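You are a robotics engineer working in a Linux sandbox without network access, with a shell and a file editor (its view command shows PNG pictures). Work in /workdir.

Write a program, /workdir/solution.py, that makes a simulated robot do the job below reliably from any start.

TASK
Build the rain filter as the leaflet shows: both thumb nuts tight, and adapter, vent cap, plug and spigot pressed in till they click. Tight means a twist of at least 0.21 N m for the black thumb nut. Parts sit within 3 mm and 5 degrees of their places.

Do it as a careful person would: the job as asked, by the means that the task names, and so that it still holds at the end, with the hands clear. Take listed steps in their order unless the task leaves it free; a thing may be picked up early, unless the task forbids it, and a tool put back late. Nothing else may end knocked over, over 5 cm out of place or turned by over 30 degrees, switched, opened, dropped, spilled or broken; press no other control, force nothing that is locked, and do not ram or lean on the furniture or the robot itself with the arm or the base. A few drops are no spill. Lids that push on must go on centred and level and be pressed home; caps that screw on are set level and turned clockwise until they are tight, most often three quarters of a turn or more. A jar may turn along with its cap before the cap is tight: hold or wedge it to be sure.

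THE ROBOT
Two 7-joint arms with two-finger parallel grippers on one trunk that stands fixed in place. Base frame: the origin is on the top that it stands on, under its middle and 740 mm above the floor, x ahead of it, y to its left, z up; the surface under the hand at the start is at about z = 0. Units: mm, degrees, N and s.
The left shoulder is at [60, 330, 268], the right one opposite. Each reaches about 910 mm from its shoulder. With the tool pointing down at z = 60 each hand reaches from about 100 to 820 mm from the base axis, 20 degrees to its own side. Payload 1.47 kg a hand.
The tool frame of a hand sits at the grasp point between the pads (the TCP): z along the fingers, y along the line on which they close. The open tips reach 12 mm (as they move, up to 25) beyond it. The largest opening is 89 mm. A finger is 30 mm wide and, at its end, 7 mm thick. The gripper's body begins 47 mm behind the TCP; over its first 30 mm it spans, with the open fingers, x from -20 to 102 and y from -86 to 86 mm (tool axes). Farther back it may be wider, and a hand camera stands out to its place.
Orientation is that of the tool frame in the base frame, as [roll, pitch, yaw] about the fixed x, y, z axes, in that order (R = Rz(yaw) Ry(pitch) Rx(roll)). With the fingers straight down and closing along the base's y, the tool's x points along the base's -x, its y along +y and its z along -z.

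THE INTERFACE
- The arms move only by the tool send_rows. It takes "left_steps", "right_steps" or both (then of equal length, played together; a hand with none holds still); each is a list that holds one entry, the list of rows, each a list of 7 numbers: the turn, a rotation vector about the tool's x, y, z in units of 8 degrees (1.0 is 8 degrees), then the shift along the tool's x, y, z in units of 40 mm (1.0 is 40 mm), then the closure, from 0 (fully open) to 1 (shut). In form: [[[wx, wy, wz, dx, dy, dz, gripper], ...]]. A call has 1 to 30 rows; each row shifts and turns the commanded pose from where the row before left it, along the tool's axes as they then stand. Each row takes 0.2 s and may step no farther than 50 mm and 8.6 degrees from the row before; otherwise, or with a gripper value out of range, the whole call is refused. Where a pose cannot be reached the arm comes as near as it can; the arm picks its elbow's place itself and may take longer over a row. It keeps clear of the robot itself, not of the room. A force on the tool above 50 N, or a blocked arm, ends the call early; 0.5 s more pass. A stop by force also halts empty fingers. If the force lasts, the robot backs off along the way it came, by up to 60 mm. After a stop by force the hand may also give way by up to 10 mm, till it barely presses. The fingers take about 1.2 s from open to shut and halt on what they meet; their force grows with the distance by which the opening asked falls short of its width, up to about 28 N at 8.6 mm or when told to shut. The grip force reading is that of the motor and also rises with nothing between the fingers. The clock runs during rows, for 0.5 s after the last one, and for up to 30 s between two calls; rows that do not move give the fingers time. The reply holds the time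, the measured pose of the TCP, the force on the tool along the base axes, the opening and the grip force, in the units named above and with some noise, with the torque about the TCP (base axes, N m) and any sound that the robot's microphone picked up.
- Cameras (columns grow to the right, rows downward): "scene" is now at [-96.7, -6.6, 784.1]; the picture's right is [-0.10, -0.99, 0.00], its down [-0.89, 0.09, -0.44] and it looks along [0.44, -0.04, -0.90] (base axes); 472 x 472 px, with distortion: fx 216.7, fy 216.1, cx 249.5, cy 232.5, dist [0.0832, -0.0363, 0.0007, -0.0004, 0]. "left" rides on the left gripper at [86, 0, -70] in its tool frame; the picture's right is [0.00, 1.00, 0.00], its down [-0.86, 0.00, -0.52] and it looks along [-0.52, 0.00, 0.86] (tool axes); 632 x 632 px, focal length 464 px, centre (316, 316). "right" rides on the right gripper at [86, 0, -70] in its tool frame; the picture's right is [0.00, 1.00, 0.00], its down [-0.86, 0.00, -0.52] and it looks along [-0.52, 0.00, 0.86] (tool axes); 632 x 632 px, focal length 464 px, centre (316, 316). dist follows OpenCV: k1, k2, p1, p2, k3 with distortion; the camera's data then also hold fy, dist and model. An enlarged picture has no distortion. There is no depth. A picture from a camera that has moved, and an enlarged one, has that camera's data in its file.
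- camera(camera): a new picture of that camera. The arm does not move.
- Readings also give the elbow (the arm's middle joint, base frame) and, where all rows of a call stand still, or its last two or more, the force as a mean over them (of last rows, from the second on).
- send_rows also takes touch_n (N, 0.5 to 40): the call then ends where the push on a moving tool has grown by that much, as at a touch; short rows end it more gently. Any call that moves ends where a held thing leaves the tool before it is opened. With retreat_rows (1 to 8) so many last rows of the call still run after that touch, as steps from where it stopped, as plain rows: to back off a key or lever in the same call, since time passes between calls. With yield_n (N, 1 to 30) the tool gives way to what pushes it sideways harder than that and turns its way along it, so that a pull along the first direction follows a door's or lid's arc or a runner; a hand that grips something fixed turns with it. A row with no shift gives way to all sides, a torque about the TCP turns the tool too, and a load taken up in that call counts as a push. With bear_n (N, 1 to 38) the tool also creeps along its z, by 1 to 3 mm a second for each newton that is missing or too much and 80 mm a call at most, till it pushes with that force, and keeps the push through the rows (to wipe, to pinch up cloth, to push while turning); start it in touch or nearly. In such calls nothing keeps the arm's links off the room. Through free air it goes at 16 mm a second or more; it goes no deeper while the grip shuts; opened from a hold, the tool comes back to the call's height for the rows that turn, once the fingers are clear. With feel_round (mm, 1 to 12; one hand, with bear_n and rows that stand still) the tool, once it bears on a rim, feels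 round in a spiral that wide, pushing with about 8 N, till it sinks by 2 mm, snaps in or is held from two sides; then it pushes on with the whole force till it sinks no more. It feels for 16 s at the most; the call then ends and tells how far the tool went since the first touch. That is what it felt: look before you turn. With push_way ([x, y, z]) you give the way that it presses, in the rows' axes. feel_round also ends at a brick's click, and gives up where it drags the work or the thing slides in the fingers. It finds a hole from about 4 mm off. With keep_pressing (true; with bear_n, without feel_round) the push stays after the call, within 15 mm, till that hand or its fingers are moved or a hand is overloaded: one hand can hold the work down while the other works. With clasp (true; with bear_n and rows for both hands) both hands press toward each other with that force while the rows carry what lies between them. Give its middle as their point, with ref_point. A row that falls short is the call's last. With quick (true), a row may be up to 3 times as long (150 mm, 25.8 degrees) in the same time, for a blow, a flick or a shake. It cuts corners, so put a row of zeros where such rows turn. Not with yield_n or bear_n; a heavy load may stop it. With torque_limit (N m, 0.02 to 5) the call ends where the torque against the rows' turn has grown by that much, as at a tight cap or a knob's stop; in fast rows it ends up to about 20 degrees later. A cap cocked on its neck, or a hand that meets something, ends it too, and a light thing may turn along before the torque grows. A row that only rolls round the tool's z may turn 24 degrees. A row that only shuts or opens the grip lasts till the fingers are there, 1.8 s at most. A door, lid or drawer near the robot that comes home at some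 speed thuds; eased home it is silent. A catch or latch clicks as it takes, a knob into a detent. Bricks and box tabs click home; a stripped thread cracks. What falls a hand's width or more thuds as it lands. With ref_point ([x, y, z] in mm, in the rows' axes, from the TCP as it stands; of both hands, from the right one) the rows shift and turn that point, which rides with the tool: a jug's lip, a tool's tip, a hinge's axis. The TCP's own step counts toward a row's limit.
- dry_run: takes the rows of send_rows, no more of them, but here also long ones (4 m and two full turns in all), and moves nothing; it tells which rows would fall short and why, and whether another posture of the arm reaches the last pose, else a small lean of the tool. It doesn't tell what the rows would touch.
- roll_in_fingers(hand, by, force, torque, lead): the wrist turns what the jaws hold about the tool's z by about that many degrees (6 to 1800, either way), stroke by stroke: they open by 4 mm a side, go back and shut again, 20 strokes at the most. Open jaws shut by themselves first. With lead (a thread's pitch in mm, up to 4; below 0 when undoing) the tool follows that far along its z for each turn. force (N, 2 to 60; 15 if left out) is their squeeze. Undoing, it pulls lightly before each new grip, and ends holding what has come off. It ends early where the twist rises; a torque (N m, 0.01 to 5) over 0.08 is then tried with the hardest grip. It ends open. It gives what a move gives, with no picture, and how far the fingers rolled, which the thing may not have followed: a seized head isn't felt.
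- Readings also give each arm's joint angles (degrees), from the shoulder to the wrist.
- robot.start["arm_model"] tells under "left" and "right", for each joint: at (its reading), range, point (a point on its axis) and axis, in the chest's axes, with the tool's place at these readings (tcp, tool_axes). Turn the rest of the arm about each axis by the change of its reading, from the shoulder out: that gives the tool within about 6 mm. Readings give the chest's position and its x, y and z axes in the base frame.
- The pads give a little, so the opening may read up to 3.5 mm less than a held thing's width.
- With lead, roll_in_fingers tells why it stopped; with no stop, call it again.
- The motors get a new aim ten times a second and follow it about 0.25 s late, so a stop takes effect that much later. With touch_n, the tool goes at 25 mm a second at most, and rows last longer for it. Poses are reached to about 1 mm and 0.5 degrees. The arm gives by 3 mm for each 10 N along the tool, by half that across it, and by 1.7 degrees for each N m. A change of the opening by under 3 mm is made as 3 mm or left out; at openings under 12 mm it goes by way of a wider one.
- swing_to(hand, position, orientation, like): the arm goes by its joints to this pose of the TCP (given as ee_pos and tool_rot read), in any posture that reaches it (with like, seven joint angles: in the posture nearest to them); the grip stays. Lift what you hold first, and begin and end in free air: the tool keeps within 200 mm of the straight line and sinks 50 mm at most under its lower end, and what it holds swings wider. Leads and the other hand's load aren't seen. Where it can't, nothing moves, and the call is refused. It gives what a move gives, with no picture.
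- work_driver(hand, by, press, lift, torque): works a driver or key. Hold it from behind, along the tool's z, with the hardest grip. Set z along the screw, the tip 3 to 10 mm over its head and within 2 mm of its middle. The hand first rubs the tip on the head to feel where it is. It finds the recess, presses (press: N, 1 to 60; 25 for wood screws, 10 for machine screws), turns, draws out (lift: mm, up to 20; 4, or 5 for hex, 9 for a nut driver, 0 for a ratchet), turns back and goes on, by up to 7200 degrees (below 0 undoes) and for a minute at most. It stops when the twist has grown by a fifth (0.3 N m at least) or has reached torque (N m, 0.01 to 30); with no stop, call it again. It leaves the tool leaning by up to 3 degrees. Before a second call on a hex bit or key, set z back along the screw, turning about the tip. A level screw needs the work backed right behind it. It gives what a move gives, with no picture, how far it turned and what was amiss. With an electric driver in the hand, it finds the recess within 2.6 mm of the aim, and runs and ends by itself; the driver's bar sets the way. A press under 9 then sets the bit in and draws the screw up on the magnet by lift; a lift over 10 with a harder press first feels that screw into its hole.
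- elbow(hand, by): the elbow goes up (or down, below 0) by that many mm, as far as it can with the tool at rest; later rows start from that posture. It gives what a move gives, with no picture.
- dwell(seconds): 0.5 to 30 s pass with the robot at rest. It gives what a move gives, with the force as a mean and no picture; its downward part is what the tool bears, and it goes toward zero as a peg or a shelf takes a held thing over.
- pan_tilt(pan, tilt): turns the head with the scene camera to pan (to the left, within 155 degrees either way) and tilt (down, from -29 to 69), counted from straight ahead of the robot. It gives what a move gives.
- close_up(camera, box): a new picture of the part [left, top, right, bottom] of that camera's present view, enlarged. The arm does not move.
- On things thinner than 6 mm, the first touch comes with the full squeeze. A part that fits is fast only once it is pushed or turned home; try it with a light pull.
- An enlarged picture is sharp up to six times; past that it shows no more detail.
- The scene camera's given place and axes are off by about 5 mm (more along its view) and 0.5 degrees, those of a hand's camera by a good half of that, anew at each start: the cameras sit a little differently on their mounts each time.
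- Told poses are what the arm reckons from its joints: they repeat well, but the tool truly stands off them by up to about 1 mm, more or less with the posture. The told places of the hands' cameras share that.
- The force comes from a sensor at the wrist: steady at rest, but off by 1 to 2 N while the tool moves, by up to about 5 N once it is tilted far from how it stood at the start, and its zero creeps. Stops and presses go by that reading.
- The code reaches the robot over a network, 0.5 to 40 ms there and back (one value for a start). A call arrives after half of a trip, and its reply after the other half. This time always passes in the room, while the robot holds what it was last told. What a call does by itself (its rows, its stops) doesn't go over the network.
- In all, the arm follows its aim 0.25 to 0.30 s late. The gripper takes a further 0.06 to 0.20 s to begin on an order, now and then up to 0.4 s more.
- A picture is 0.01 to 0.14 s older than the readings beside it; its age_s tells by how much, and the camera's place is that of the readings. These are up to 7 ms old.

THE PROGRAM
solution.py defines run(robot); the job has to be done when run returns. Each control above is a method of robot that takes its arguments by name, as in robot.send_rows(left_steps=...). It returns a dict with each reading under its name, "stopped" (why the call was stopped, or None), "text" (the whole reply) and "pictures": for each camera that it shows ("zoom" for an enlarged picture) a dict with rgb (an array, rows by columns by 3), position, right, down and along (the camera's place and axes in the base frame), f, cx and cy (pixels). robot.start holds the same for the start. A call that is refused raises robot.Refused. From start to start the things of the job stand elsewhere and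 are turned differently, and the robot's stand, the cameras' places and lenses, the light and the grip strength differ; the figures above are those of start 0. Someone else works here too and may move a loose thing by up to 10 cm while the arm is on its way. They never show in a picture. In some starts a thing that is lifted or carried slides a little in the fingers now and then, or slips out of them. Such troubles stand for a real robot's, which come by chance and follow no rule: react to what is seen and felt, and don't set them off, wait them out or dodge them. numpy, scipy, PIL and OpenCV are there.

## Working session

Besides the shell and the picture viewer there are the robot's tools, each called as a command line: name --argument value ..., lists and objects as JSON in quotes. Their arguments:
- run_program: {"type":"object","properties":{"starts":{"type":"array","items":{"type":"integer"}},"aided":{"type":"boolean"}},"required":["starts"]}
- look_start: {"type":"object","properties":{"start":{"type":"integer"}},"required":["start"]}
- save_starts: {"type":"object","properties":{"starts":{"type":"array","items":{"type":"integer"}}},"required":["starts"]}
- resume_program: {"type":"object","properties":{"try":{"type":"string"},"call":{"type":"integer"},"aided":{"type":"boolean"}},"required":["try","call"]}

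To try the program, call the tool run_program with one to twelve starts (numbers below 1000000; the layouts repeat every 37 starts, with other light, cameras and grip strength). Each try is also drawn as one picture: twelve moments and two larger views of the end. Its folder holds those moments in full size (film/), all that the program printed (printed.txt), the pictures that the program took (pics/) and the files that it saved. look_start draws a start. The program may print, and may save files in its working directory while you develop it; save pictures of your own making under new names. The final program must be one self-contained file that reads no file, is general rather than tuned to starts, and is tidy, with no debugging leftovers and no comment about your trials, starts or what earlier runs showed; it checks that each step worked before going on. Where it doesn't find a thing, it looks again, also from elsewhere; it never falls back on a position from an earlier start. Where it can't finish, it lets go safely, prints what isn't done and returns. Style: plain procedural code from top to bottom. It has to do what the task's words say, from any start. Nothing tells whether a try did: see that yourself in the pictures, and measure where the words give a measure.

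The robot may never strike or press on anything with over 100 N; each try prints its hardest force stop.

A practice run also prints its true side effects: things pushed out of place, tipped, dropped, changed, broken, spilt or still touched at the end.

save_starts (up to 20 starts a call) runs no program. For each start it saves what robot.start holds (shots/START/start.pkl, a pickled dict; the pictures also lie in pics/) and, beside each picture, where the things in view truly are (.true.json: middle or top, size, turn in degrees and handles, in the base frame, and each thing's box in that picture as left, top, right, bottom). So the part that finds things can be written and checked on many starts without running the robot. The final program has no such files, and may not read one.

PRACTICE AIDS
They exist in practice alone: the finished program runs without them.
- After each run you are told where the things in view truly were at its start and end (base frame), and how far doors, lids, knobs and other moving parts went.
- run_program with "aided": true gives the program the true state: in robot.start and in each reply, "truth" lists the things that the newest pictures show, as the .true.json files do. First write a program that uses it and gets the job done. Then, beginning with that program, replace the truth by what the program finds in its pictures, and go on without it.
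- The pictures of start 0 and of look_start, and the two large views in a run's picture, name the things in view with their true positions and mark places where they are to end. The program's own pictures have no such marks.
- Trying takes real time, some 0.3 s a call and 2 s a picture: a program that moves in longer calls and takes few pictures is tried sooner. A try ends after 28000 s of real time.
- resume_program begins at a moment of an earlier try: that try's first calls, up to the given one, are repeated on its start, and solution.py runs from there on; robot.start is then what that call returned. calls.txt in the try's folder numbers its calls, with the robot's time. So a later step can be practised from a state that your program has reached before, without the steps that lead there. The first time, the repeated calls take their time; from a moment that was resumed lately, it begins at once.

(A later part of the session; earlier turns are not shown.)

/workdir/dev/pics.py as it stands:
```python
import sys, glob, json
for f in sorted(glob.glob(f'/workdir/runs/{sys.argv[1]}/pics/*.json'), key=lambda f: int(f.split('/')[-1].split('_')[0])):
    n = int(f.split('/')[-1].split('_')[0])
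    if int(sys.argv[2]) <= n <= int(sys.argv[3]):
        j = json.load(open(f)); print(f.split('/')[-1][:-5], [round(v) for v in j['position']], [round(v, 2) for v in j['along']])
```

```bash
cd /workdir; dev/build.sh; cat src/f_fitting.py src/g_finding.py; python3 -m pyflakes solution.py 2>&1 | head; awk 'length>120' solution.py; grep -n -i -E "truth|debug|pickle|open\(|start [0-9]|trial" solution.py
```

```text
1982 solution.py


# ---------------------------------------------------------------- fitting shapes to pictures

def picture_from(shot, eye, robot):
    """A picture with its brightness evened out, the camera's pose and the shape of the robot's parts in view."""
    rgb = cv2.GaussianBlur(shot["rgb"].astype(np.float32), (0, 0), 0.7)
    return SimpleNamespace(rgb=rgb / max(np.median(rgb[::4, ::4]), 40), eye=eye, robot=robot, f=shot["f"],
                           middle=np.array([shot["cx"], shot["cy"]]) - 0.5, size=np.array(rgb.shape[1::-1]))


def project(picture, points):
    local = (points - picture.eye[:3, 3]) @ picture.eye[:3, :3]
    return local[..., :2] / np.maximum(local[..., 2:], 1e-3) * picture.f + picture.middle


def in_picture(picture, pixels):
    return ((pixels > 3) & (pixels < picture.size - 4)).all(-1)


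def sample(image, pixels):
    return cv2.remap(image, pixels.astype(np.float32), None, cv2.INTER_LINEAR, borderMode=cv2.BORDER_REPLICATE)


def visible_outline(picture, shape, hiders):
    eye = picture.eye[:3, 3]
    points, tangents = outline(shape, eye, max(np.linalg.norm(shape[0]["at"][:3, 3] - eye) * 5 / picture.f, 1.2))
    keep = in_picture(picture, project(picture, points))
    keep[keep] = in_sight(points[keep], eye, shape + hiders)
    return points[keep], tangents[keep]


def edge_profiles(picture, points, tangents, pose, reach):
    """How strong an edge lies at each half pixel across the outline, how the outline moves with the pose, and how
    much each point counts: more where few others run its way."""
    pixels = project(picture, points)
    along = unit(project(picture, points + 0.1 * tangents) - pixels)
    across = along[:, ::-1] * (-1, 1)
    line = pixels[:, None] + across[:, None] * np.arange(-reach - 0.5, reach + 0.6, 0.5)[:, None]
    values = sum(sample(picture.rgb, line + k * along[:, None]) for k in (-2, 0, 2)) / 3
    strength = np.linalg.norm(values[:, 2:] - values[:, :-2], axis=2)
    ways = [np.tile(axis, (len(points), 1)) for axis in pose[:3, :3].T]
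    ways += [np.cross(np.radians(axis), points - pose[:3, 3]) for axis in pose[:3, :3].T]
    slopes = np.transpose([((project(picture, points + 0.01 * way) - pixels) * across).sum(1) / 0.01 for way in ways])
    rarity = (across @ np.linalg.inv(across.T @ across + 3 * np.eye(2)) * across).sum(1)
    return strength, slopes, 0.3 + 0.7 * rarity / max(rarity.mean(), 1e-9)


def belief(strength):
    """From 0 to 1, how surely this is an edge."""
    return strength ** 2 / (strength ** 2 + 0.06 ** 2)


def rough_step(strength, slopes, counts, gone, spread):
    """By narrowing random tries, the step of the pose that puts most of the outline on edges."""
    rng, rows, reach = np.random.default_rng(0), np.arange(len(slopes)), strength.shape[1] // 2
    mean, scatter = np.zeros(6), np.diag(spread ** 2)
    ridges = belief(strength) * (strength >= ndimage.maximum_filter1d(strength, 3))
    for blur in (5, 3.5, 2.5, 2):
        near = ndimage.gaussian_filter1d(ndimage.maximum_filter1d(ridges, int(blur) * 2 - 1), blur / 2)
        near[:, [0, -1]] = near.mean()
        tries = np.vstack([mean, rng.multivariate_normal(mean, scatter, 900)])
        hits = near[rows, np.clip(np.rint(2 * tries @ slopes.T).astype(int) + reach, 0, 2 * reach)]
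        best = tries[np.argsort(0.012 * (((gone + tries) / spread) ** 2).sum(1) - hits @ counts / len(counts))[:40]]
        mean, scatter = best[0], np.cov(best.T)
    return mean


def nearest_edges(strength):
    """For each profile, the offset of the edge that counts and the belief in it."""
    reach, rows = strength.shape[1] // 2, np.arange(len(strength))
    offsets = np.arange(1 - reach, reach) / 2
    before, here, after = strength[:, :-2], strength[:, 1:-1], strength[:, 2:]
    ridges = here * (here >= before) * (here > after)
    best = (ridges * np.exp(-(offsets / reach * 3) ** 2)).argmax(1)
    a, b, c = before[rows, best], here[rows, best], after[rows, best]
    summit = np.clip(0.25 * (a - c) / np.minimum(a - 2 * b + c, -1e-9), -0.3, 0.3)
    return offsets[best] + summit, belief(ridges[rows, best])


def fit(sights, pose, spread, search=12):
    """The pose, within about spread of this one, at which a shape's outline lies on the edges in pictures, and the
    share of the outline that does. Each sight is a picture, the shape and what else may hide it."""
    spread, gone, share = np.array(spread, float), np.zeros(6), 0.0
    for reach in ([search] if search else []) + [3, 2, 2]:
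        if reach > 2:
            traced, outlines = pose, [(picture, *visible_outline(picture, placed(shape, pose), hiders))
                                      for picture, shape, hiders in sights]
        since = pose @ inverse(traced)
        profiles = [edge_profiles(picture, carry(since, points), tangents @ since[:3, :3].T, pose, reach)
                    for picture, points, tangents in outlines if len(points)]
        if sum(len(profile[0]) for profile in profiles) < 10:
            return pose, 0.0
        strength, slopes, counts = (np.concatenate(part) for part in zip(*profiles))
        if reach > 3:
            step = rough_step(strength, slopes, counts, gone, spread)
        else:
            (offsets, sure), step = nearest_edges(strength), np.zeros(6)
            for k in range(8):
                trust = sure / (1 + ((offsets - slopes @ step) / (reach * 0.3)) ** 2) * min(0.5, 60 / len(sure))
                pull = slopes.T * counts * trust
                step = np.linalg.solve(pull @ slopes + np.diag(spread ** -2.0), pull @ offsets - gone / spread ** 2)
            share = np.mean(counts * sure * np.exp(-((offsets - slopes @ step) / 1.2) ** 2))
        pose, gone = nudged(pose, step), gone + step
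    return pose, share


def edge_images(picture):
    """For eight directions, how much more each place has an edge that runs that way than any other; at half size."""
    small = cv2.resize(picture.rgb, None, fx=0.5, fy=0.5, interpolation=cv2.INTER_AREA)
    across, down = np.gradient(small, axis=(1, 0))
    ways = np.array([belief(np.linalg.norm(down * float(np.cos(a)) - across * float(np.sin(a)), axis=2) / 2)
                     for a in np.arange(8) * np.pi / 8])
    blur = max(1.3, 1.2 * picture.f / picture.eye[2, 3])
    return [cv2.GaussianBlur(way, (0, 0), blur) * blur for way in ways - ways.mean(0)]


def sweep(pictures, shape, poses, xs, ys, step, from_above=False):
    """Each pose shifted over the bench to where most of the shape's outline lies on edges, with a score for it."""
    offsets = np.stack(np.meshgrid(xs, ys, [0]), -1).reshape(-1, 1, 3)
    scores = np.zeros((len(poses), len(offsets)))
    for picture in pictures:
        edges = np.array(edge_images(picture))
        for row, pose in zip(scores, poses):
            solids, eye = placed(shape, pose), pose[:3, 3] + 900 * UP if from_above else picture.eye[:3, 3]
            points, tangents = outline(solids, eye, step)
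            seen = in_sight(points, eye, solids)
            along = (project(picture, points + tangents) - project(picture, points))[seen]
            way = np.rint(np.arctan2(along[:, 1], along[:, 0]) / np.pi * 8).astype(int) % 8
            pixels = project(picture, offsets + points[seen])
            cells = np.clip(pixels / 2, 0, picture.size // 2 - 1).astype(int)
            row += (edges[way, cells[..., 1], cells[..., 0]] * in_picture(picture, pixels)).mean(1)
    return [(frame(offsets[row.argmax(), 0]) @ pose, row.max()) for row, pose in zip(scores, poses)]


# ---------------------------------------------------------------- finding things in pictures

# Round which place, seen from the housing, and how far along x and y each big thing is looked for.
SURROUNDINGS = {"lid": (shift(150, 0, STAND_TOP), (60, 100)), "rack": (shift(90, 270), (100, 80)),
                "board": (shift(60, -280), (100, 80)), "leaflet": (shift(260), (100, 200))}
FLOORS = np.array([0.0, 8.0, FLOOR, STAND_TOP, STAND_TOP + 5, RIM + 5])
# Red over green and green over blue as logarithms; then how much it counts to be brighter than the bench.
GREEN, BLACK, WHITE = (-0.5, 0.45, 0), (0, -0.03, -1), (0.02, 0, 1)
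COLOURS = {"ball": (0.71, 0.78, 0), "basket": GREEN, "lid": (-0.04, -0.06, 0),
           "coarse screen": (0.25, 0.95, 0), "fine screen": (-0.35, -0.45, 0), "weir plate": (0.03, 0, -0.5),
           "plug": (0.96, 0.08, 0), "spigot": GREEN, "first nut": BLACK, "second nut": BLACK,
           "adapter": WHITE, "vent cap": WHITE}
SKINS = {name: skin(SHAPES[name], 8 if name == "lid" else 4) for name in COLOURS}
SKINS.update({name: SKINS[name][distance(SHAPES[name][1:], SKINS[name]) > 1] for name in SLOTS})
MIDDLES = {name: (points.min(0) + points.max(0)) / 2 for name, points in SKINS.items()}
SQUAT = (*NUTS, "vent cap")  # these look much the same however they lie
SURE, LIKELY = 0.45, 0.27


def resting(name, tipped, count, span=360):
    """A part on the bench at the origin, tipped in one way and turned in several."""
    points = carry(tipped, SKINS[name])
    low, high = points.min(0), points.max(0)
    return [turn(z=span * k / count) @ shift(*-(low + high)[:2] / 2, -low[2]) @ tipped for k in range(count)]


UPRIGHT, UPSIDE_DOWN, LYING = turn(), turn(x=180), turn(y=90)
REST_WAYS = {"basket": [(UPRIGHT, 1), (turn(y=87), 24), (UPSIDE_DOWN, 1)],
             "ball": [(UPRIGHT, 1)], "lid": [(UPRIGHT, 60)],
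             "adapter": [(UPRIGHT, 15, 180), (UPSIDE_DOWN, 15, 180), (LYING, 24), (turn(x=90), 24)],
             "vent cap": [(UPRIGHT, 1), (turn(y=30), 8), (LYING, 24), (UPSIDE_DOWN, 1)],
             "plug": [(LYING, 18), (UPSIDE_DOWN, 1)], "spigot": [(LYING, 24), (UPRIGHT, 1)],
             **{name: [(UPRIGHT, 1), (UPSIDE_DOWN, 1), (LYING, 18)] for name in NUTS},
             **{name: [(turn(x=90), 30), (UPRIGHT, 15, 180), (LYING, 30), (UPSIDE_DOWN, 15, 180)] for name in SLOTS}}
RESTS = {name: [resting(name, *way) for way in ways] for name, ways in REST_WAYS.items()}


def likeness(rgb, name):
    """From 0 to 1, how well these colours suit a part."""
    red, blue, bright = COLOURS[name]
    logs = np.log(rgb + 0.08)
    leeway = 0.16 + 0.27 * np.hypot(red, blue)
    off = np.hypot(logs[..., 0] - logs[..., 1] - red, logs[..., 1] - logs[..., 2] - blue) / leeway
    tone = bright * (logs.mean(-1) + 0.2)
    return np.exp(-off ** 2 / 2 - off ** 4 / 6) * (1 / (1 + np.exp(-4 * tone)) if bright else 1)


def whiteness(rgb):
    return np.log(rgb.min(-1) + 0.08)


def place_of(job, name):
    """Where a part belongs."""
    return job.places[SEATS[name][0]] @ SEATS[name][1]


def hiders(job, picture, *names):
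    """The shape of all else that may hide these things in a picture."""
    shape = picture.robot + room(job, without=[*names, *ZONES])[len(BENCH):]
    if job.held and job.held.name not in names:
        shape += placed(SHAPES[job.held.name], tool(job, job.working) @ job.held.pose)
    return shape


def shown(job, picture, name, points):
    """Which of these points near a thing the picture shows."""
    free = in_sight(points, picture.eye[:3, 3], hiders(job, picture, name))
    return free & in_picture(picture, project(picture, points))


def match(job, name, pictures, pose, spread, axes=None):
    """Fit a part near a pose, with the spread along the base's or the given axes; give the pose and, from 0 to 1,
    how well its edges and colour agree with the pictures."""
    middle = frame(carry(pose, MIDDLES[name]), axes)
    own = inverse(middle) @ pose
    sights = [(picture, placed(SHAPES[name], own), hiders(job, picture, name)) for picture in pictures]
    scale = max(picture.f / np.linalg.norm(picture.eye[:3, 3] - middle[:3, 3]) for picture in pictures)
    middle, share = fit(sights, middle, spread, int(np.clip(2.5 * max(spread[:3]) * scale, 6, 40)))
    if len(sights) > 1:
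        share = np.mean([fit([sight], middle, (0.6, 0.6, 0.6, 0.01, 0.01, 0.01), 0)[1] for sight in sights])
    pose, colours = middle @ own, []
    for picture, shape, others in sights:
        points = carry(pose, SKINS[name])
        points = points[in_picture(picture, project(picture, points))]
        points = points[in_sight(points, picture.eye[:3, 3], placed(shape, middle) + others)]
        colours += list(likeness(sample(picture.rgb, project(picture, points)[None])[0], name)) if len(points) else []
    return pose, share * np.sqrt(np.mean(sorted(colours)[len(colours) // 3:])) if len(colours) > 10 else 0.0


def stands_out(pictures, pose):
    """From 0 to 1, how much whiter than its surroundings the vent cap is at this pose, on top or round its mouth."""
    ring, top = loop(1, 1, 1, 0.4)[0] @ np.eye(2, 3), carry(pose, MIDDLES["vent cap"]) + 7 * UP
    around, *own = (np.mean([np.median(whiteness(sample(picture.rgb, project(picture, points)[None])))
                             for picture in pictures])
                    for points in (top + 21 * ring, top + 5 * ring, carry(pose, 10.8 * ring)))
    return np.clip((max(own) - around) / 0.3, 0, 1)


def match_resting(job, name, pictures, pose):
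    """Fit a part as it rests there, or tilted or raised if that agrees clearly better. To float or to sink costs."""
    level = match(job, name, pictures, pose, (3, 3, 0.2, 0.3, 0.3, 6))
    if level[1] < 0.1:
        return level[0], 0.0
    loose = match(job, name, pictures, pose, (3, 3, 3, 8, 8, 8))
    loose = match(job, name, pictures, loose[0], (1.5, 1.5, 1.5, 8, 8, 8))
    about, found = room(job, without=[name, "verge"]), []
    for (pose, score), loss in ((level, 0.0), (loose, 0.12 if name in SLOTS else 0.05)):
        score *= stands_out(pictures, pose) if name == "vent cap" else 1
        gap = clearance(about, carry(pose, SKINS[name]))
        loss += max(0.04 * (gap - 2), -0.1 * (gap + 1.5), 0)
        found.append((pose, score - loss - (distance(about, carry(pose, MIDDLES[name])) < 0)))
    return max(found, key=lambda each: each[1])


def lone_patches(image, narrow, long):
    """How much each place of an image stands out against most of a ring round it."""
    inner, outer = (cv2.GaussianBlur(image, (0, 0), narrow * part) for part in (0.2, 0.08))
    ring = np.rint(loop(*[long * 0.68] * 3, long * 0.4)[0]).astype(int)
    return inner - np.sort([np.roll(outer, way, (0, 1)) for way in ring], axis=0)[-4]


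def blob_image(picture, name, size):
    """How much each place, at half size, looks like a patch of the part's colour and size, or like its dark hole."""
    rgb, scale = picture.rgb[::2, ::2], picture.f / picture.eye[2, 3] / 2
    if name == "adapter":
        return lone_patches(likeness(rgb, NUTS[0]), 41 * scale, 41 * scale)
    if name == "vent cap":
        mouth_filled = ndimage.grey_closing(whiteness(rgb), int(17 * scale) + 1)
        return np.maximum(*(lone_patches(ndimage.grey_opening(white, int(11 * scale) + 1), 24 * scale, 24 * scale)
                            for white in (whiteness(rgb), mouth_filled)))
    blob = lone_patches(likeness(rgb, name), size[:2].min() * scale, size[:2].max() * scale)
    return blob + 2 * lone_patches(-whiteness(rgb), 9 * scale, 9 * scale) if name in NUTS else blob


def likely_spots(job, name, pictures):
    """Places on the bench or on things where the part may rest, the likeliest first."""
    size = np.ptp(carry(RESTS[name][0][0], SKINS[name]), axis=0)
    blobs, spots, height = [blob_image(picture, name, size) for picture in pictures], [], size[2] * 0.6
    for picture, blob in zip(pictures, blobs):
        rows, columns = np.nonzero((blob == ndimage.maximum_filter(blob, 9)) & (blob > 0.02))
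        best = np.argsort(-blob[rows, columns])[:40]
        pixels = 2 * np.c_[columns, rows][best]
        rays = np.c_[(pixels - picture.middle) / picture.f, np.ones(len(best))] @ picture.eye[:3, :3].T
        spots += [picture.eye[:3, 3] + rays * (floor + height - picture.eye[2, 3]) / rays[:, 2:] for floor in FLOORS]
    spots, about = np.vstack(spots), room(job, without=[name, "verge"])
    flat = [solid for solid in about if solid["half"][:2].min() > 20 and solid["at"][2, 2] > 0.99 and not solid["wall"]]
    borne = (distance(flat, spots - (height - 1) * UP) > 0) & (distance(flat, spots - (height + 1) * UP) < 0)
    spots = spots[borne & (np.abs(spots[:, 0] - 290) < 350) & (distance(about, spots) > 3)]
    if not len(spots):
        return []
    seen = np.array([shown(job, picture, name, spots) for picture in pictures])
    values = seen * [sample(blob, project(picture, spots)[None] / 2)[0] for picture, blob in zip(pictures, blobs)]
    chosen = []
    for k in np.argsort(-values.sum(0) / (seen.sum(0) + 0.7)):
        if seen[:, k].any() and all(np.linalg.norm((spots[k] - spots[j]) * (1, 1, 3)) > 20 for j in chosen):
            chosen.append(k)
    return [spots[k] - height * UP for k in chosen[:6]]


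def best_pictures(job, name, pictures, pose):
    """The three nearest pictures that show much of a part at this pose."""
    points = carry(pose, SKINS[name][::7])
    points = points[points[:, 2] >= np.median(points[:, 2])]
    good = [picture for picture in pictures if shown(job, picture, name, points).mean() > 0.4]
    return sorted(good, key=lambda picture: np.linalg.norm(picture.eye[:3, 3] - pose[:3, 3]))[:3]


def settled(name, pose):
    """A pose that is nearly upright or lying, and nearly on a floor, made exactly so."""
    tilt = angle_from_up(pose[:3, 2])
    off = tilt - 90 * np.rint(tilt / 90)
    middle = frame(carry(pose, MIDDLES[name]))
    level = middle @ turn(*unit(np.cross(pose[:3, 2], UP)) * off) @ inverse(middle) @ pose
    sink = min(FLOORS - carry(level, SKINS[name])[:, 2].min(), key=abs)
    return shift(z=sink) @ level if abs(off) < 6 and abs(sink) < 3 else pose


def agreement(picture, layers, seen, spread):
    """For each set of rim points, points a step along the rim and skin points: how much of the rim lies on edges,
    how much of the skin has the right colour, and how much of either is seen."""
    pixels = project(picture, spread).reshape(len(spread), 3, -1, 2)
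    along = pixels[:, 1] - pixels[:, 0]
    way = np.rint(np.arctan2(along[..., 1], along[..., 0]) / np.pi * 8).astype(int) % 8
    rim, _, patch = np.clip(pixels / 2, 0, picture.size // 2 - 1).astype(int).transpose(1, 3, 0, 2)
    rim_seen, _, patch_seen = seen.reshape(len(spread), 3, -1).transpose(1, 0, 2)
    on_edges, in_colour = layers[way, rim[1], rim[0]] * rim_seen, layers[8, patch[1], patch[0]] * patch_seen
    return np.mean([on_edges, in_colour, rim_seen, patch_seen], axis=2)


def tumbled(job, name, pictures, spot):
    """By narrowing random tries, the poses near a spot, leaning in any way, that best suit its colours and edges."""
    rng, size = job.chance, np.ptp(SKINS[name], axis=0).max()
    rims, tangents = outline(SHAPES[name], 900 * UP, 2)
    rim, patch = rng.choice(len(rims), 50), rng.choice(len(SKINS[name]), 50)
    points = np.vstack([rims[rim], rims[rim] + tangents[rim], SKINS[name][patch]]) - MIDDLES[name]
    step, corner = size / 12, spot - np.array([1.25, 1.25, 0.7]) * size
    grid = corner + step * (np.indices((30, 30, 30)).reshape(3, -1).T + 0.5)
    gaps = distance(room(job, without=[name, "verge"]), grid)
    seen = [shown(job, picture, name, grid) for picture in pictures]
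    colours = [likeness(picture.rgb[::2, ::2], name) for picture in pictures]
    images = [[*edge_images(picture) * ndimage.maximum_filter(colour, 7), colour]
              for picture, colour in zip(pictures, colours)]
    turns = Rotation.random(15000, random_state=rng)
    places = spot + rng.uniform((-1, -1, 0), (1, 1, 1.6), (len(turns), 3)) * size / 2
    for scatter in np.geomspace(1, 0.1, 14):
        spread, sums = (points @ turns.as_matrix().transpose(0, 2, 1) + places[:, None]).astype(np.float32), 0
        cells = np.clip((spread - corner) / step, 0, 29).astype(int) @ (900, 30, 1)
        for picture, layers, visible in zip(pictures, images, seen):
            blur = size * scatter * picture.f / np.linalg.norm(picture.eye[:3, 3] - spot) / 40
            blurred = np.array([cv2.GaussianBlur(layer, (0, 0), blur) for layer in layers])
            sums += agreement(picture, blurred, visible[cells], spread)
        edges, colour = sums[:2] / (sums[2:] + 0.2 * len(pictures))
        sunk = np.maximum(-gaps[cells].min(1) - step / 2 - 6 * scatter, 0)
        order, chosen = np.argsort(sunk / 50 - (edges * np.hypot(1, blur / 1.5) + 0.1) * colour), []
        while len(order) and len(chosen) < 100 * scatter:
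            chosen.append(order[0])
            apart = np.linalg.norm(spread[order, :6] - spread[order[0], :6], axis=2).max(1)
            order = order[apart > size * (0.1 + 0.15 * scatter)]
        poses = [frame(places[k], turns[k].as_matrix()) @ frame(-MIDDLES[name]) for k in chosen]
        parents = np.resize(chosen, 5000)
        noise = rng.normal(0, scatter, (len(parents), 6)) * (np.arange(len(parents)) >= len(chosen))[:, None]
        places = places[parents] + size / 10 * noise[:, :3]
        turns = Rotation.from_rotvec(0.25 * noise[:, 3:]) * turns[parents]
    return poses


def fallen_lid(job, pictures):
    """Groups of poses for a lid that has fallen on or beside its stand or the housing, level or tipped sideways."""
    for tips in ((0,), both_ways(8, 16, 24, 32), both_ways(40, 48, 56, 64, 72, 80)):
        for floor in (STAND_TOP, RIM, 0):
            poses = [job.places["housing"] @ shift(65, 0, floor) @ turn(z=angle) @ resting("lid", turn(y=tip), 1)[0]
                     for tip in tips for angle in range(-18, 19, 3)]
            swept = sweep(pictures, LID, poses, np.arange(-170, 171, 5), np.arange(-50, 51, 5), 12, from_above=True)
            yield [(pose, 0.0) for pose, score in sorted(swept, key=lambda found: -found[1])[:4]]


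def guesses(job, name, pictures, before):
    """Groups of poses that a part may have, the likeliest first; each pose with what it gains for being expected."""
    if before is not None:
        yield [(settled(name, before), 0.2 if name in SLOTS else 0.1)]
    elif name in SLOTS:
        yield [(job.places["rack"] @ shift(0, y, 8), 0.25) for y in (-42, 0, 42)]
    if name == "lid":
        yield from fallen_lid(job, best_pictures(job, name, pictures, job.places["stand"] @ shift(-65, 0, RIM)))
    elif name in job.last_seen:
        yield [(place_of(job, name), 0.0)]
    spots = likely_spots(job, name, pictures)
    if before is not None:
        points = carry(before, SKINS[name])
        spots.insert(0, np.array([*points.mean(0)[:2], FLOORS[np.abs(FLOORS - points[:, 2].min()).argmin()]]))
    elif name in job.last_seen:
        below = np.c_[np.tile(job.last_seen[name][:2], (len(FLOORS), 1)), FLOORS]
        spots.insert(2, below[distance(room(job, without=ZONES), below - UP) < 0][-1])
    steps = np.linspace(-0.4, 0.4, 29) * np.ptp(SKINS[name], axis=0).max().clip(max=100)
    for some, tries in ((spots[:1], 24), (spots[1:2], 12), (spots[2:], 4)):
        for spot in some[:2] if name in job.last_seen and name not in ("ball", "lid") else []:
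            showing = [picture for picture in pictures if in_picture(picture, project(picture, spot))]
            if len(showing) > 2:
                yield [(settled(name, pose), -0.05) for pose in tumbled(job, name, showing[:4], spot)]
        for rank, rests in enumerate(RESTS[name]):
            for spot in some:
                showing = best_pictures(job, name, pictures, frame(spot) @ rests[0])
                swept = sweep(showing, SHAPES[name], [frame(spot) @ rest for rest in rests], steps, steps, 4)
                swept = sorted(swept, key=lambda found: -found[1])[:tries if name in SQUAT else 4]
                yield [(pose, -0.05 * bool(rank)) for pose, score in swept]


def rate(job, name, pictures, pose, gain):
    """A part fitted near a guessed pose, with its score."""
    showing = best_pictures(job, name, pictures, pose)
    pose, score = match_resting(job, name, showing, pose) if showing else (pose, 0.0)
    score -= 0.12 * sum(np.linalg.norm(miss - pose[:3, 3]) < 12 for miss in job.misses[name])
    score -= 0.1 * (len(showing) == 1 and gain <= 0)
    return SimpleNamespace(pose=pose, gain=gain, score=score, worth=score + gain)


def find_part(job, name, pictures, least=LIKELY):
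    """Note where the pictures show a part resting; tell whether they do."""
    best, plain = None, 0.15 * (name in ("lid", "vent cap"))  # many things resemble these
    for group in guesses(job, name, pictures, job.places.pop(name, None)):
        for found in (rate(job, name, pictures, *guess) for guess in group):
            enough = least + plain if found.gain <= 0 else least - 0.15 * (name in SLOTS)
            if found.score > enough and (not best or found.worth > best.worth):
                best = found
        if best and best.worth > SURE + plain:
            break
    if best and (name in SQUAT or name in SLOTS and best.gain <= 0):
        flipped = settled(name, best.pose @ shift(*2 * MIDDLES[name]) @ UPSIDE_DOWN)
        twin = rate(job, name, pictures, flipped, max(best.gain - 0.07, -0.05))
        best = twin if twin.worth > best.worth else best
    if best:
        job.places[name] = best.pose
    return bool(best)


def find_fixture(job, name, pictures, middle, reach):
    """Note where, within reach of a place, the pictures show the outline of a big thing; tell whether they do."""
    swept = sweep(pictures, SHAPES[name], [middle @ turn(z=angle) for angle in range(-20, 21, 4)],
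                  *(np.arange(-far, far + 1, 6) for far in reach), 14, from_above=True)
    sights = [(picture, SHAPES[name], hiders(job, picture, name)) for picture in pictures]
    pose, share = fit(sights, max(swept, key=lambda found: found[1])[0], (5, 5, 0.1, 0.01, 0.01, 2))
    if share > 0.3:
        job.places[name] = pose
    return share > 0.3
python3.13: No module named pyflakes
```

```bash
cd /workdir; cp solution.py dev/keep/solution_054.py; rm -rf dev/keep/src_ctx15; cp -r src dev/keep/src_ctx15; md5sum solution.py
```

```text
242fd826aa32116968e2fe4a160010b6  solution.py
```

run_program --starts '[245,246,247,248,249,250,251,252,253,254,255,256]'

```text
start 245: the program ran to its end; ended at 940 s after 599 calls; force stops 0; side effects: none; picture: runs/054_start245/film.png
truly, at the start (base frame, mm): weir plate middle [365.0, 200.0, 44.0], turned -90.0 degrees; coarse screen middle [365.0, 158.0, 44.0], turned -90.0 degrees; fine screen middle [365.0, 242.0, 44.0], turned -90.0 degrees; leaf basket middle [158.0, 91.0, 36.0], turned -167.0 degrees; float ball middle [147.0, -181.0, 18.0], turned -39.0 degrees; filter lid middle [390.0, -60.0, 64.0], turned -90.0 degrees; black thumb nut middle [561.0, -355.0, 8.0], turned -106.0 degrees; black thumb nut middle [469.0, -226.0, 8.0], turned -102.0 degrees; downspout adapter middle [210.0, 267.0, 22.0], turned 83.0 degrees; vent cap middle [484.0, -154.0, 10.0], turned -180.0 degrees; drain plug middle [345.0, -313.0, 21.0], turned -118.0 degrees; hose spigot middle [277.0, -311.0, 21.0], turned -69.0 degrees; filter leaflet middle [622.0, -5.0, 133.0], turned -92.0 degrees; cracked roller middle [245.0, -550.0, 20.0], turned -90.0 degrees
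truly, at the end (base frame, mm): leaf basket middle [260.0, 13.0, 56.0], turned 178.0 degrees; filter lid middle [260.0, -61.0, 109.0], turned -90.0 degrees; black thumb nut middle [260.0, 78.0, 108.0], turned -64.0 degrees; black thumb nut middle [260.0, -198.0, 108.0], turned -161.0 degrees; downspout adapter middle [260.0, 11.0, 124.0], turned 90.0 degrees; vent cap middle [259.0, -143.0, 110.0], turned 180.0 degrees; drain plug middle [194.0, 12.0, 42.0], turned -90.0 degrees; hose spigot middle [185.0, -142.0, 60.0], turned -90.0 degrees
weir plate: it has slid in the fingers
the rain filter is built

start 246: the program ran to its end; ended at 855 s after 554 calls; force stops 0; side effects: none; picture: runs/054_start246/film.png
truly, at the start (base frame, mm): weir plate middle [365.0, 100.0, 44.0], turned -90.0 degrees; coarse screen middle [365.0, 58.0, 44.0], turned -90.0 degrees; fine screen middle [365.0, 142.0, 44.0], turned -90.0 degrees; leaf basket middle [152.0, -154.0, 36.0], turned 84.0 degrees; float ball middle [466.0, -237.0, 18.0], turned -71.0 degrees; filter lid middle [390.0, -160.0, 64.0], turned -90.0 degrees; black thumb nut middle [83.0, -142.0, 8.0], turned 55.0 degrees; black thumb nut middle [403.0, -538.0, 8.0], turned -114.0 degrees; downspout adapter middle [149.0, 71.0, 22.0], turned -88.0 degrees; vent cap middle [405.0, -372.0, 18.0], turned -99.0 degrees; drain plug middle [279.0, -416.0, 21.0], turned -68.0 degrees; hose spigot middle [351.0, -426.0, 21.0], turned -118.0 degrees; filter leaflet middle [634.0, -275.0, 133.0], turned -88.0 degrees
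truly, at the end (base frame, mm): leaf basket middle [261.0, -88.0, 56.0], turned 98.0 degrees; filter lid middle [260.0, -161.0, 109.0], turned -90.0 degrees; black thumb nut middle [260.0, -22.0, 108.0], turned 23.0 degrees; black thumb nut middle [260.0, -298.0, 108.0], turned -93.0 degrees; downspout adapter middle [260.0, -89.0, 124.0], turned -90.0 degrees; vent cap middle [261.0, -243.0, 110.0], turned -87.0 degrees; drain plug middle [194.0, -88.0, 42.0], turned -90.0 degrees; hose spigot middle [185.0, -242.0, 60.0], turned -90.0 degrees
the rain filter is built

start 247: the program ran to its end; ended at 969 s after 628 calls; force stops 0; side effects: none; picture: runs/054_start247/film.png
truly, at the start (base frame, mm): weir plate middle [365.0, -100.0, 44.0], turned -90.0 degrees; coarse screen middle [365.0, -142.0, 44.0], turned -90.0 degrees; fine screen middle [365.0, -58.0, 44.0], turned -90.0 degrees; leaf basket middle [184.0, -79.0, 36.0], turned -78.0 degrees; float ball middle [339.0, -734.0, 18.0], turned -149.0 degrees; filter lid middle [390.0, -360.0, 64.0], turned -90.0 degrees; black thumb nut middle [116.0, -637.0, 8.0], turned -87.0 degrees; black thumb nut middle [464.0, -734.0, 8.0], turned -115.0 degrees; downspout adapter middle [151.0, -186.0, 22.0], turned -53.0 degrees; vent cap middle [383.0, -514.0, 10.0], turned 53.0 degrees; drain plug middle [304.0, -628.0, 21.0], turned -71.0 degrees; hose spigot middle [240.0, -640.0, 21.0], turned -88.0 degrees; brass thumb nut middle [250.0, -985.0, 113.0], turned -90.0 degrees; cracked roller middle [245.0, -850.0, 20.0], turned -90.0 degrees; steel roller middle [250.0, -985.0, 78.0], turned 90.0 degrees; folded crew t-shirt middle [359.0, 188.0, 29.0], turned -89.0 degrees
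truly, at the end (base frame, mm): leaf basket middle [260.0, -288.0, 56.0], turned 117.0 degrees; filter lid middle [260.0, -359.0, 109.0], turned -90.0 degrees; black thumb nut middle [260.0, -498.0, 108.0], turned -98.0 degrees; black thumb nut middle [260.0, -222.0, 108.0], turned -43.0 degrees; downspout adapter middle [260.0, -287.0, 124.0], turned -90.0 degrees; drain plug middle [194.0, -288.0, 42.0], turned -90.0 degrees
the rain filter is built

start 248: the program ran to its end; ended at 889 s after 574 calls; force stops 0; side effects: none; picture: runs/054_start248/film.png
truly, at the start (base frame, mm): weir plate middle [365.0, 300.0, 44.0], turned -90.0 degrees; coarse screen middle [365.0, 258.0, 44.0], turned -90.0 degrees; fine screen middle [365.0, 342.0, 44.0], turned -90.0 degrees; leaf basket middle [239.0, 294.0, 36.0], turned -103.0 degrees; float ball middle [445.0, -109.0, 18.0], turned 94.0 degrees; filter lid middle [390.0, 40.0, 64.0], turned -90.0 degrees; black thumb nut middle [135.0, -233.0, 8.0], turned -5.0 degrees; black thumb nut middle [196.0, -85.0, 8.0], turned 35.0 degrees; downspout adapter middle [140.0, 14.0, 22.0], turned 45.0 degrees; vent cap middle [464.0, 141.0, 10.0], turned 58.0 degrees; drain plug middle [303.0, -216.0, 21.0], turned -92.0 degrees; hose spigot middle [233.0, -264.0, 25.0], turned -90.0 degrees; filter leaflet middle [614.0, -56.0, 133.0], turned -92.0 degrees; folded crew t-shirt middle [359.0, 588.0, 29.0], turned -89.0 degrees; folded crew t-shirt middle [366.0, 591.0, 9.0], turned -91.0 degrees
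truly, at the end (base frame, mm): leaf basket middle [259.0, 112.0, 56.0], turned -135.0 degrees; filter lid middle [260.0, 40.0, 109.0], turned -90.0 degrees; black thumb nut middle [260.0, -98.0, 108.0], turned -157.0 degrees; black thumb nut middle [260.0, 178.0, 108.0], turned 107.0 degrees; downspout adapter middle [259.0, 112.0, 124.0], turned 90.0 degrees; vent cap middle [260.0, -42.0, 110.0], turned 13.0 degrees; drain plug middle [194.0, 112.0, 42.0], turned -90.0 degrees; hose spigot middle [185.0, -42.0, 60.0], turned -90.0 degrees
the rain filter is built

start 249: the program ran to its end; ended at 874 s after 579 calls; force stops 0; side effects: none; picture: runs/054_start249/film.png
truly, at the start (base frame, mm): weir plate middle [365.0, 400.0, 44.0], turned -90.0 degrees; coarse screen middle [365.0, 358.0, 44.0], turned -90.0 degrees; fine screen middle [365.0, 442.0, 44.0], turned -90.0 degrees; leaf basket middle [119.0, 126.0, 36.0], turned -128.0 degrees; float ball middle [463.0, -176.0, 18.0], turned -166.0 degrees; filter lid middle [390.0, 140.0, 64.0], turned -90.0 degrees; black thumb nut middle [371.0, -165.0, 16.0], turned -49.0 degrees; black thumb nut middle [171.0, 14.0, 8.0], turned 88.0 degrees; vent cap middle [238.0, -37.0, 12.0], turned 142.0 degrees; drain plug middle [327.0, -114.0, 21.0], turned -94.0 degrees; hose spigot middle [256.0, -132.0, 21.0], turned -79.0 degrees; filter leaflet middle [573.0, 238.0, 133.0], turned -84.0 degrees
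truly, at the end (base frame, mm): leaf basket middle [260.0, 212.0, 56.0], turned -159.0 degrees; filter lid middle [259.0, 140.0, 109.0], turned -90.0 degrees; black thumb nut middle [260.0, 278.0, 108.0], turned -3.0 degrees; black thumb nut middle [260.0, 2.0, 108.0], turned 138.0 degrees; downspout adapter middle [259.0, 212.0, 124.0], turned -90.0 degrees; vent cap middle [259.0, 58.0, 110.0], turned 109.0 degrees; drain plug middle [194.0, 212.0, 42.0], turned -90.0 degrees; hose spigot middle [185.0, 58.0, 60.0], turned -90.0 degrees
the rain filter is built

start 250: the program ran to its end; ended at 981 s after 653 calls; force stops 0; side effects: none; picture: runs/054_start250/film.png
truly, at the start (base frame, mm): weir plate middle [365.0, 200.0, 44.0], turned -90.0 degrees; coarse screen middle [365.0, 158.0, 44.0], turned -90.0 degrees; fine screen middle [365.0, 242.0, 44.0], turned -90.0 degrees; leaf basket middle [137.0, 30.0, 36.0], turned 63.0 degrees; float ball middle [225.0, -457.0, 18.0], turned 132.0 degrees; filter lid middle [390.0, -60.0, 64.0], turned -90.0 degrees; black thumb nut middle [480.0, -51.0, 8.0], turned 81.0 degrees; black thumb nut middle [163.0, -234.0, 8.0], turned 28.0 degrees; downspout adapter middle [181.0, 184.0, 22.0], turned 88.0 degrees; vent cap middle [482.0, -413.0, 10.0], turned 108.0 degrees; drain plug middle [248.0, -318.0, 21.0], turned -81.0 degrees; hose spigot middle [313.0, -317.0, 21.0], turned -106.0 degrees; cracked roller middle [245.0, -550.0, 20.0], turned -90.0 degrees; filter leaflet middle [640.0, -17.0, 133.0], turned -92.0 degrees; brass thumb nut middle [250.0, -685.0, 113.0], turned -90.0 degrees; steel roller middle [250.0, -685.0, 78.0], turned 90.0 degrees
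truly, at the end (base frame, mm): leaf basket middle [261.0, 12.0, 56.0], turned 45.0 degrees; filter lid middle [260.0, -61.0, 109.0], turned -90.0 degrees; black thumb nut middle [260.0, -198.0, 108.0], turned 29.0 degrees; black thumb nut middle [260.0, 78.0, 108.0], turned -33.0 degrees; downspout adapter middle [260.0, 11.0, 124.0], turned 90.0 degrees; vent cap middle [259.0, -143.0, 110.0], turned 168.0 degrees; drain plug middle [194.0, 12.0, 42.0], turned -90.0 degrees; hose spigot middle [185.0, -142.0, 60.0], turned -90.0 degrees
spigot: the hand was stopped: stopped in row 5 (left hand): the held thing left the tool; the commanded pose is now the measured one
the rain filter is built

start 251: the program ran to its end; ended at 914 s after 572 calls; force stops 0; side effects: none; picture: runs/054_start251/film.png
truly, at the start (base frame, mm): weir plate middle [365.0, 300.0, 44.0], turned -90.0 degrees; coarse screen middle [365.0, 258.0, 44.0], turned -90.0 degrees; fine screen middle [365.0, 342.0, 44.0], turned -90.0 degrees; leaf basket middle [18.0, 198.0, 36.0], turned 102.0 degrees; float ball middle [290.0, -331.0, 18.0], turned -33.0 degrees; filter lid middle [390.0, 40.0, 64.0], turned -90.0 degrees; black thumb nut middle [112.0, 6.0, 8.0], turned 77.0 degrees; black thumb nut middle [360.0, -127.0, 8.0], turned -64.0 degrees; downspout adapter middle [247.0, 300.0, 22.0], turned -89.0 degrees; vent cap middle [20.0, -164.0, 10.0], turned 82.0 degrees; drain plug middle [283.0, -208.0, 21.0], turned -105.0 degrees; hose spigot middle [261.0, -264.0, 24.0], turned -90.0 degrees; filter leaflet middle [610.0, -82.0, 133.0], turned -85.0 degrees; folded crew t-shirt middle [358.0, 588.0, 29.0], turned -89.0 degrees
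truly, at the end (base frame, mm): leaf basket middle [260.0, 112.0, 56.0], turned 44.0 degrees; float ball middle [260.0, -42.0, 38.0], turned -47.0 degrees; filter lid middle [260.0, 40.0, 109.0], turned -90.0 degrees; black thumb nut middle [260.0, -98.0, 108.0], turned -129.0 degrees; black thumb nut middle [260.0, 178.0, 108.0], turned -65.0 degrees; downspout adapter middle [260.0, 112.0, 124.0], turned -90.0 degrees; vent cap middle [260.0, -42.0, 110.0], turned 141.0 degrees; drain plug middle [194.0, 112.0, 42.0], turned -90.0 degrees; hose spigot middle [185.0, -42.0, 60.0], turned -90.0 degrees
spigot: the hand was stopped: stopped in row 5 (left hand): the held thing left the tool; the commanded pose is now the measured one
the rain filter is built

start 252: the program ran to its end; ended at 1075 s after 791 calls; force stops 0; side effects: none; picture: runs/054_start252/film.png
truly, at the start (base frame, mm): weir plate middle [365.0, 200.0, 44.0], turned -90.0 degrees; coarse screen middle [365.0, 158.0, 44.0], turned -90.0 degrees; fine screen middle [365.0, 242.0, 44.0], turned -90.0 degrees; leaf basket middle [229.0, 135.0, 36.0], turned -117.0 degrees; float ball middle [141.0, -210.0, 18.0], turned -149.0 degrees; filter lid middle [390.0, -60.0, 64.0], turned -90.0 degrees; black thumb nut middle [441.0, -216.0, 8.0], turned -96.0 degrees; black thumb nut middle [347.0, -197.0, 8.0], turned -132.0 degrees; downspout adapter middle [93.0, 114.0, 22.0], turned -138.0 degrees; vent cap middle [565.0, -232.0, 10.0], turned 16.0 degrees; drain plug middle [256.0, -314.0, 21.0], turned -84.0 degrees; hose spigot middle [233.0, -364.0, 25.0], turned -90.0 degrees; filter leaflet middle [570.0, 45.0, 133.0], turned -93.0 degrees
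truly, at the end (base frame, mm): weir plate middle [366.0, 197.0, 55.0], turned 89.0 degrees; coarse screen middle [365.0, 158.0, 44.0], turned -90.0 degrees; fine screen middle [365.0, 242.0, 44.0], turned -90.0 degrees; leaf basket middle [261.0, 12.0, 56.0], turned -117.0 degrees; float ball middle [261.0, -141.0, 38.0], turned -12.0 degrees; filter lid middle [390.0, -60.0, 64.0], turned -90.0 degrees; black thumb nut middle [441.0, -216.0, 8.0], turned -96.0 degrees; black thumb nut middle [347.0, -197.0, 8.0], turned -132.0 degrees; downspout adapter middle [93.0, 114.0, 22.0], turned -138.0 degrees; vent cap middle [565.0, -232.0, 10.0], turned 16.0 degrees; drain plug middle [256.0, -314.0, 21.0], turned -84.0 degrees; hose spigot middle [233.0, -364.0, 25.0], turned -90.0 degrees
basket: it lies otherwise than it seemed to
weir plate: it does not go in
weir plate: it does not go in
weir plate: it does not go in
weir plate: it does not go in
weir plate: it does not go in
weir plate: it does not go in
weir plate: it does not go in
weir plate: it does not go in
weir plate: it does not go in
weir plate: it does not go in
weir plate: it does not go in
weir plate: it does not go in
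weir plate: the hand was stopped: stopped in row 5 (left hand): the held thing left the tool; the commanded pose is now the measured one
weir plate: it has slid in the fingers
giving up: the weir plate could not be fitted
not done: weir plate, coarse screen, fine screen, lid, first nut, second nut, adapter, vent cap, plug, spigot

start 253: the program ran to its end; ended at 878 s after 590 calls; force stops 0; side effects: none; picture: runs/054_start253/film.png
truly, at the start (base frame, mm): weir plate middle [365.0, 300.0, 44.0], turned -90.0 degrees; coarse screen middle [365.0, 258.0, 44.0], turned -90.0 degrees; fine screen middle [365.0, 342.0, 44.0], turned -90.0 degrees; leaf basket middle [471.0, 287.0, 36.0], turned -88.0 degrees; float ball middle [150.0, -84.0, 18.0], turned -102.0 degrees; filter lid middle [390.0, 40.0, 64.0], turned -90.0 degrees; black thumb nut middle [139.0, -149.0, 8.0], turned 94.0 degrees; black thumb nut middle [416.0, -308.0, 9.0], turned 43.0 degrees; downspout adapter middle [218.0, 266.0, 22.0], turned -68.0 degrees; vent cap middle [481.0, -63.0, 10.0], turned -148.0 degrees; drain plug middle [286.0, -216.0, 21.0], turned -92.0 degrees; hose spigot middle [233.0, -264.0, 25.0], turned -90.0 degrees; filter leaflet middle [630.0, 25.0, 133.0], turned -93.0 degrees; folded crew t-shirt middle [358.0, 588.0, 29.0], turned -89.0 degrees; folded crew t-shirt middle [365.0, 591.0, 9.0], turned -91.0 degrees
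truly, at the end (base frame, mm): leaf basket middle [260.0, 111.0, 56.0], turned -144.0 degrees; filter lid middle [260.0, 40.0, 109.0], turned -90.0 degrees; black thumb nut middle [260.0, 178.0, 108.0], turned 92.0 degrees; black thumb nut middle [260.0, -98.0, 108.0], turned 95.0 degrees; downspout adapter middle [260.0, 112.0, 124.0], turned -90.0 degrees; vent cap middle [260.0, -42.0, 110.0], turned -163.0 degrees; drain plug middle [194.0, 112.0, 42.0], turned -90.0 degrees; hose spigot middle [185.0, -42.0, 60.0], turned -90.0 degrees
ball: it has slid in the fingers
lid: the hand was stopped: stopped in row 5 (left hand): the held thing left the tool; the commanded pose is now the measured one
the rain filter is built

start 254: the program ran to its end; ended at 907 s after 594 calls; force stops 0; side effects: none; picture: runs/054_start254/film.png
truly, at the start (base frame, mm): weir plate middle [365.0, 300.0, 44.0], turned -90.0 degrees; coarse screen middle [365.0, 258.0, 44.0], turned -90.0 degrees; fine screen middle [365.0, 342.0, 44.0], turned -90.0 degrees; leaf basket middle [193.0, 174.0, 36.0], turned 77.0 degrees; float ball middle [469.0, 112.0, 18.0], turned -111.0 degrees; filter lid middle [390.0, 40.0, 64.0], turned -90.0 degrees; black thumb nut middle [463.0, -216.0, 8.0], turned -120.0 degrees; black thumb nut middle [333.0, -198.0, 16.0], turned 150.0 degrees; downspout adapter middle [179.0, 342.0, 22.0], turned -6.0 degrees; vent cap middle [92.0, -186.0, 10.0], turned 17.0 degrees; drain plug middle [243.0, -192.0, 25.0], turned -90.0 degrees; hose spigot middle [272.0, -253.0, 21.0], turned -82.0 degrees; filter leaflet middle [610.0, 6.0, 133.0], turned -91.0 degrees; brass thumb nut middle [250.0, -585.0, 113.0], turned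 -90.0 degrees; cracked roller middle [245.0, -450.0, 20.0], turned -90.0 degrees; steel roller middle [250.0, -585.0, 78.0], turned 90.0 degrees
truly, at the end (base frame, mm): leaf basket middle [261.0, 112.0, 56.0], turned -15.0 degrees; filter lid middle [260.0, 39.0, 109.0], turned -90.0 degrees; black thumb nut middle [260.0, -98.0, 108.0], turned -158.0 degrees; black thumb nut middle [260.0, 178.0, 108.0], turned 90.0 degrees; downspout adapter middle [260.0, 111.0, 124.0], turned 90.0 degrees; vent cap middle [261.0, -43.0, 110.0], turned 16.0 degrees; drain plug middle [194.0, 112.0, 42.0], turned -90.0 degrees; hose spigot middle [185.0, -42.0, 60.0], turned -90.0 degrees
the rain filter is built

start 255: the program ran to its end; ended at 1359 s after 721 calls; force stops 0; side effects: none; picture: runs/054_start255/film.png
truly, at the start (base frame, mm): weir plate middle [365.0, -100.0, 44.0], turned -90.0 degrees; coarse screen middle [365.0, -142.0, 44.0], turned -90.0 degrees; fine screen middle [365.0, -58.0, 44.0], turned -90.0 degrees; leaf basket middle [195.0, -108.0, 36.0], turned -38.0 degrees; float ball middle [411.0, -743.0, 18.0], turned 81.0 degrees; filter lid middle [390.0, -360.0, 64.0], turned -90.0 degrees; black thumb nut middle [338.0, -511.0, 8.0], turned 104.0 degrees; black thumb nut middle [480.0, -662.0, 8.0], turned -89.0 degrees; downspout adapter middle [518.0, -73.0, 22.0], turned -43.0 degrees; vent cap middle [89.0, -618.0, 10.0], turned -28.0 degrees; drain plug middle [270.0, -639.0, 21.0], turned 114.0 degrees; hose spigot middle [233.0, -664.0, 25.0], turned -90.0 degrees; brass thumb nut middle [250.0, -985.0, 113.0], turned -90.0 degrees; cracked roller middle [245.0, -850.0, 20.0], turned -90.0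 degrees; folded crew t-shirt middle [359.0, 188.0, 29.0], turned -89.0 degrees; steel roller middle [250.0, -985.0, 78.0], turned 90.0 degrees
truly, at the end (base frame, mm): weir plate middle [261.0, -340.0, 56.0], turned -90.0 degrees; leaf basket middle [261.0, -288.0, 56.0], turned 157.0 degrees; filter lid middle [260.0, -360.0, 109.0], turned -90.0 degrees; black thumb nut middle [260.0, -222.0, 108.0], turned 151.0 degrees; black thumb nut middle [260.0, -498.0, 108.0], turned -111.0 degrees; downspout adapter middle [261.0, -288.0, 124.0], turned -90.0 degrees; vent cap middle [260.0, -442.0, 110.0], turned 32.0 degrees; drain plug middle [196.0, -351.0, 13.0], turned -3.0 degrees; hose spigot middle [233.0, -664.0, 25.0], turned -90.0 degrees
plug: the right arm was stopped: stopped (right hand): the held thing left the tool; the commanded pose is now the measured one
plug: no hand reaches it
plug: no hand reaches it
plug: no hand reaches it
plug: no hand reaches it
plug: no hand reaches it
plug: no hand reaches it
plug: no hand reaches it
plug: no hand reaches it
plug: no hand reaches it
plug: no hand reaches it
plug: no hand reaches it
plug: no hand reaches it
plug: no hand reaches it
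giving up: the plug could not be fitted
not done: plug, spigot

start 256: the program ran to its end; ended at 957 s after 618 calls; force stops 0; side effects: none; picture: runs/054_start256/film.png
truly, at the start (base frame, mm): weir plate middle [365.0, 700.0, 44.0], turned -90.0 degrees; coarse screen middle [365.0, 658.0, 44.0], turned -90.0 degrees; fine screen middle [365.0, 742.0, 44.0], turned -90.0 degrees; leaf basket middle [171.0, 521.0, 36.0], turned -33.0 degrees; float ball middle [478.0, 446.0, 18.0], turned -101.0 degrees; filter lid middle [390.0, 440.0, 64.0], turned -90.0 degrees; black thumb nut middle [144.0, 171.0, 8.0], turned -130.0 degrees; black thumb nut middle [376.0, 289.0, 8.0], turned -165.0 degrees; downspout adapter middle [130.0, 703.0, 22.0], turned 64.0 degrees; vent cap middle [28.0, 144.0, 10.0], turned 37.0 degrees; drain plug middle [268.0, 210.0, 22.0], turned -88.0 degrees; hose spigot middle [275.0, 140.0, 21.0], turned -68.0 degrees; brass thumb nut middle [250.0, -185.0, 113.0], turned -90.0 degrees; steel roller middle [250.0, -185.0, 78.0], turned 90.0 degrees; cracked roller middle [245.0, -50.0, 20.0], turned -90.0 degrees; nylon roller middle [250.0, -185.0, 44.0], turned 90.0 degrees
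truly, at the end (base frame, mm): filter lid middle [260.0, 440.0, 109.0], turned -90.0 degrees; black thumb nut middle [260.0, 302.0, 108.0], turned -172.0 degrees; vent cap middle [260.0, 358.0, 110.0], turned -38.0 degrees; hose spigot middle [185.0, 358.0, 60.0], turned -90.0 degrees
fine screen: it has slid in the fingers
plug: the left arm was stopped: stopped (left hand): the held thing left the tool; the commanded pose is now the measured one
the rain filter is built
```

```bash
cd /workdir; python3 dev/pics.py 054_start252 60 260 | head -70
```

```text
060_right [429, -450, 560] [-0.12, -0.12, -0.99]
062_right [429, -450, 560] [-0.12, -0.12, -0.99]
064_right [429, -450, 560] [-0.12, -0.12, -0.99]
067_right [429, -450, 560] [-0.12, -0.12, -0.99]
071_right [430, -150, 559] [-0.0, -0.17, -0.98]
073_right [430, -150, 559] [-0.0, -0.17, -0.98]
075_right [430, -150, 559] [-0.0, -0.17, -0.98]
078_right [430, -150, 559] [-0.0, -0.17, -0.98]
087_left [430, 448, 567] [-0.13, 0.12, -0.98]
090_left [428, 148, 567] [-0.0, 0.18, -0.98]
094_left [493, 156, 408] [-0.0, 0.18, -0.98]
097_left [297, 158, 407] [0.12, 0.13, -0.98]
101_left [103, 160, 407] [0.18, -0.0, -0.98]
104_left [102, -102, 407] [0.12, 0.13, -0.98]
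107_left [298, -103, 407] [-0.0, 0.17, -0.99]
111_left [494, -104, 407] [-0.13, 0.12, -0.98]
114_left [419, -300, 394] [0.06, -0.06, -1.0]
118_left [297, -374, 408] [-0.0, 0.17, -0.99]
126_right [29, -445, 386] [0.3, 0.06, -0.95]
129_right [29, -445, 386] [0.3, 0.06, -0.95]
131_right [29, -445, 386] [0.3, 0.06, -0.95]
133_right [29, -445, 386] [0.3, 0.06, -0.95]
141_right [252, 220, 205] [-0.14, -0.5, -0.86]
145_right [272, 220, 207] [-0.26, -0.45, -0.86]
147_right [274, 219, 172] [-0.25, -0.45, -0.86]
154_right [274, 219, 147] [-0.26, -0.45, -0.86]
159_right [307, 96, 252] [-0.26, -0.45, -0.86]
161_right [308, 96, 188] [-0.26, -0.44, -0.86]
171_right [307, 94, 228] [-0.26, -0.44, -0.86]
187_left [76, -209, 180] [0.39, 0.0, -0.92]
189_left [72, -209, 145] [0.4, -0.0, -0.92]
196_left [69, -209, 120] [0.4, -0.0, -0.92]
202_left [263, -220, 219] [0.0, 0.51, -0.86]
204_left [262, -221, 161] [0.01, 0.52, -0.86]
214_left [262, -222, 206] [0.0, 0.52, -0.86]
218_left [452, 201, 218] [-0.52, -0.0, -0.86]
220_left [450, 200, 182] [-0.52, -0.0, -0.86]
228_left [449, 199, 158] [-0.51, 0.0, -0.86]
232_left [348, -33, 269] [-0.51, 0.0, -0.86]
235_left [347, -32, 251] [-0.51, -0.0, -0.86]
```

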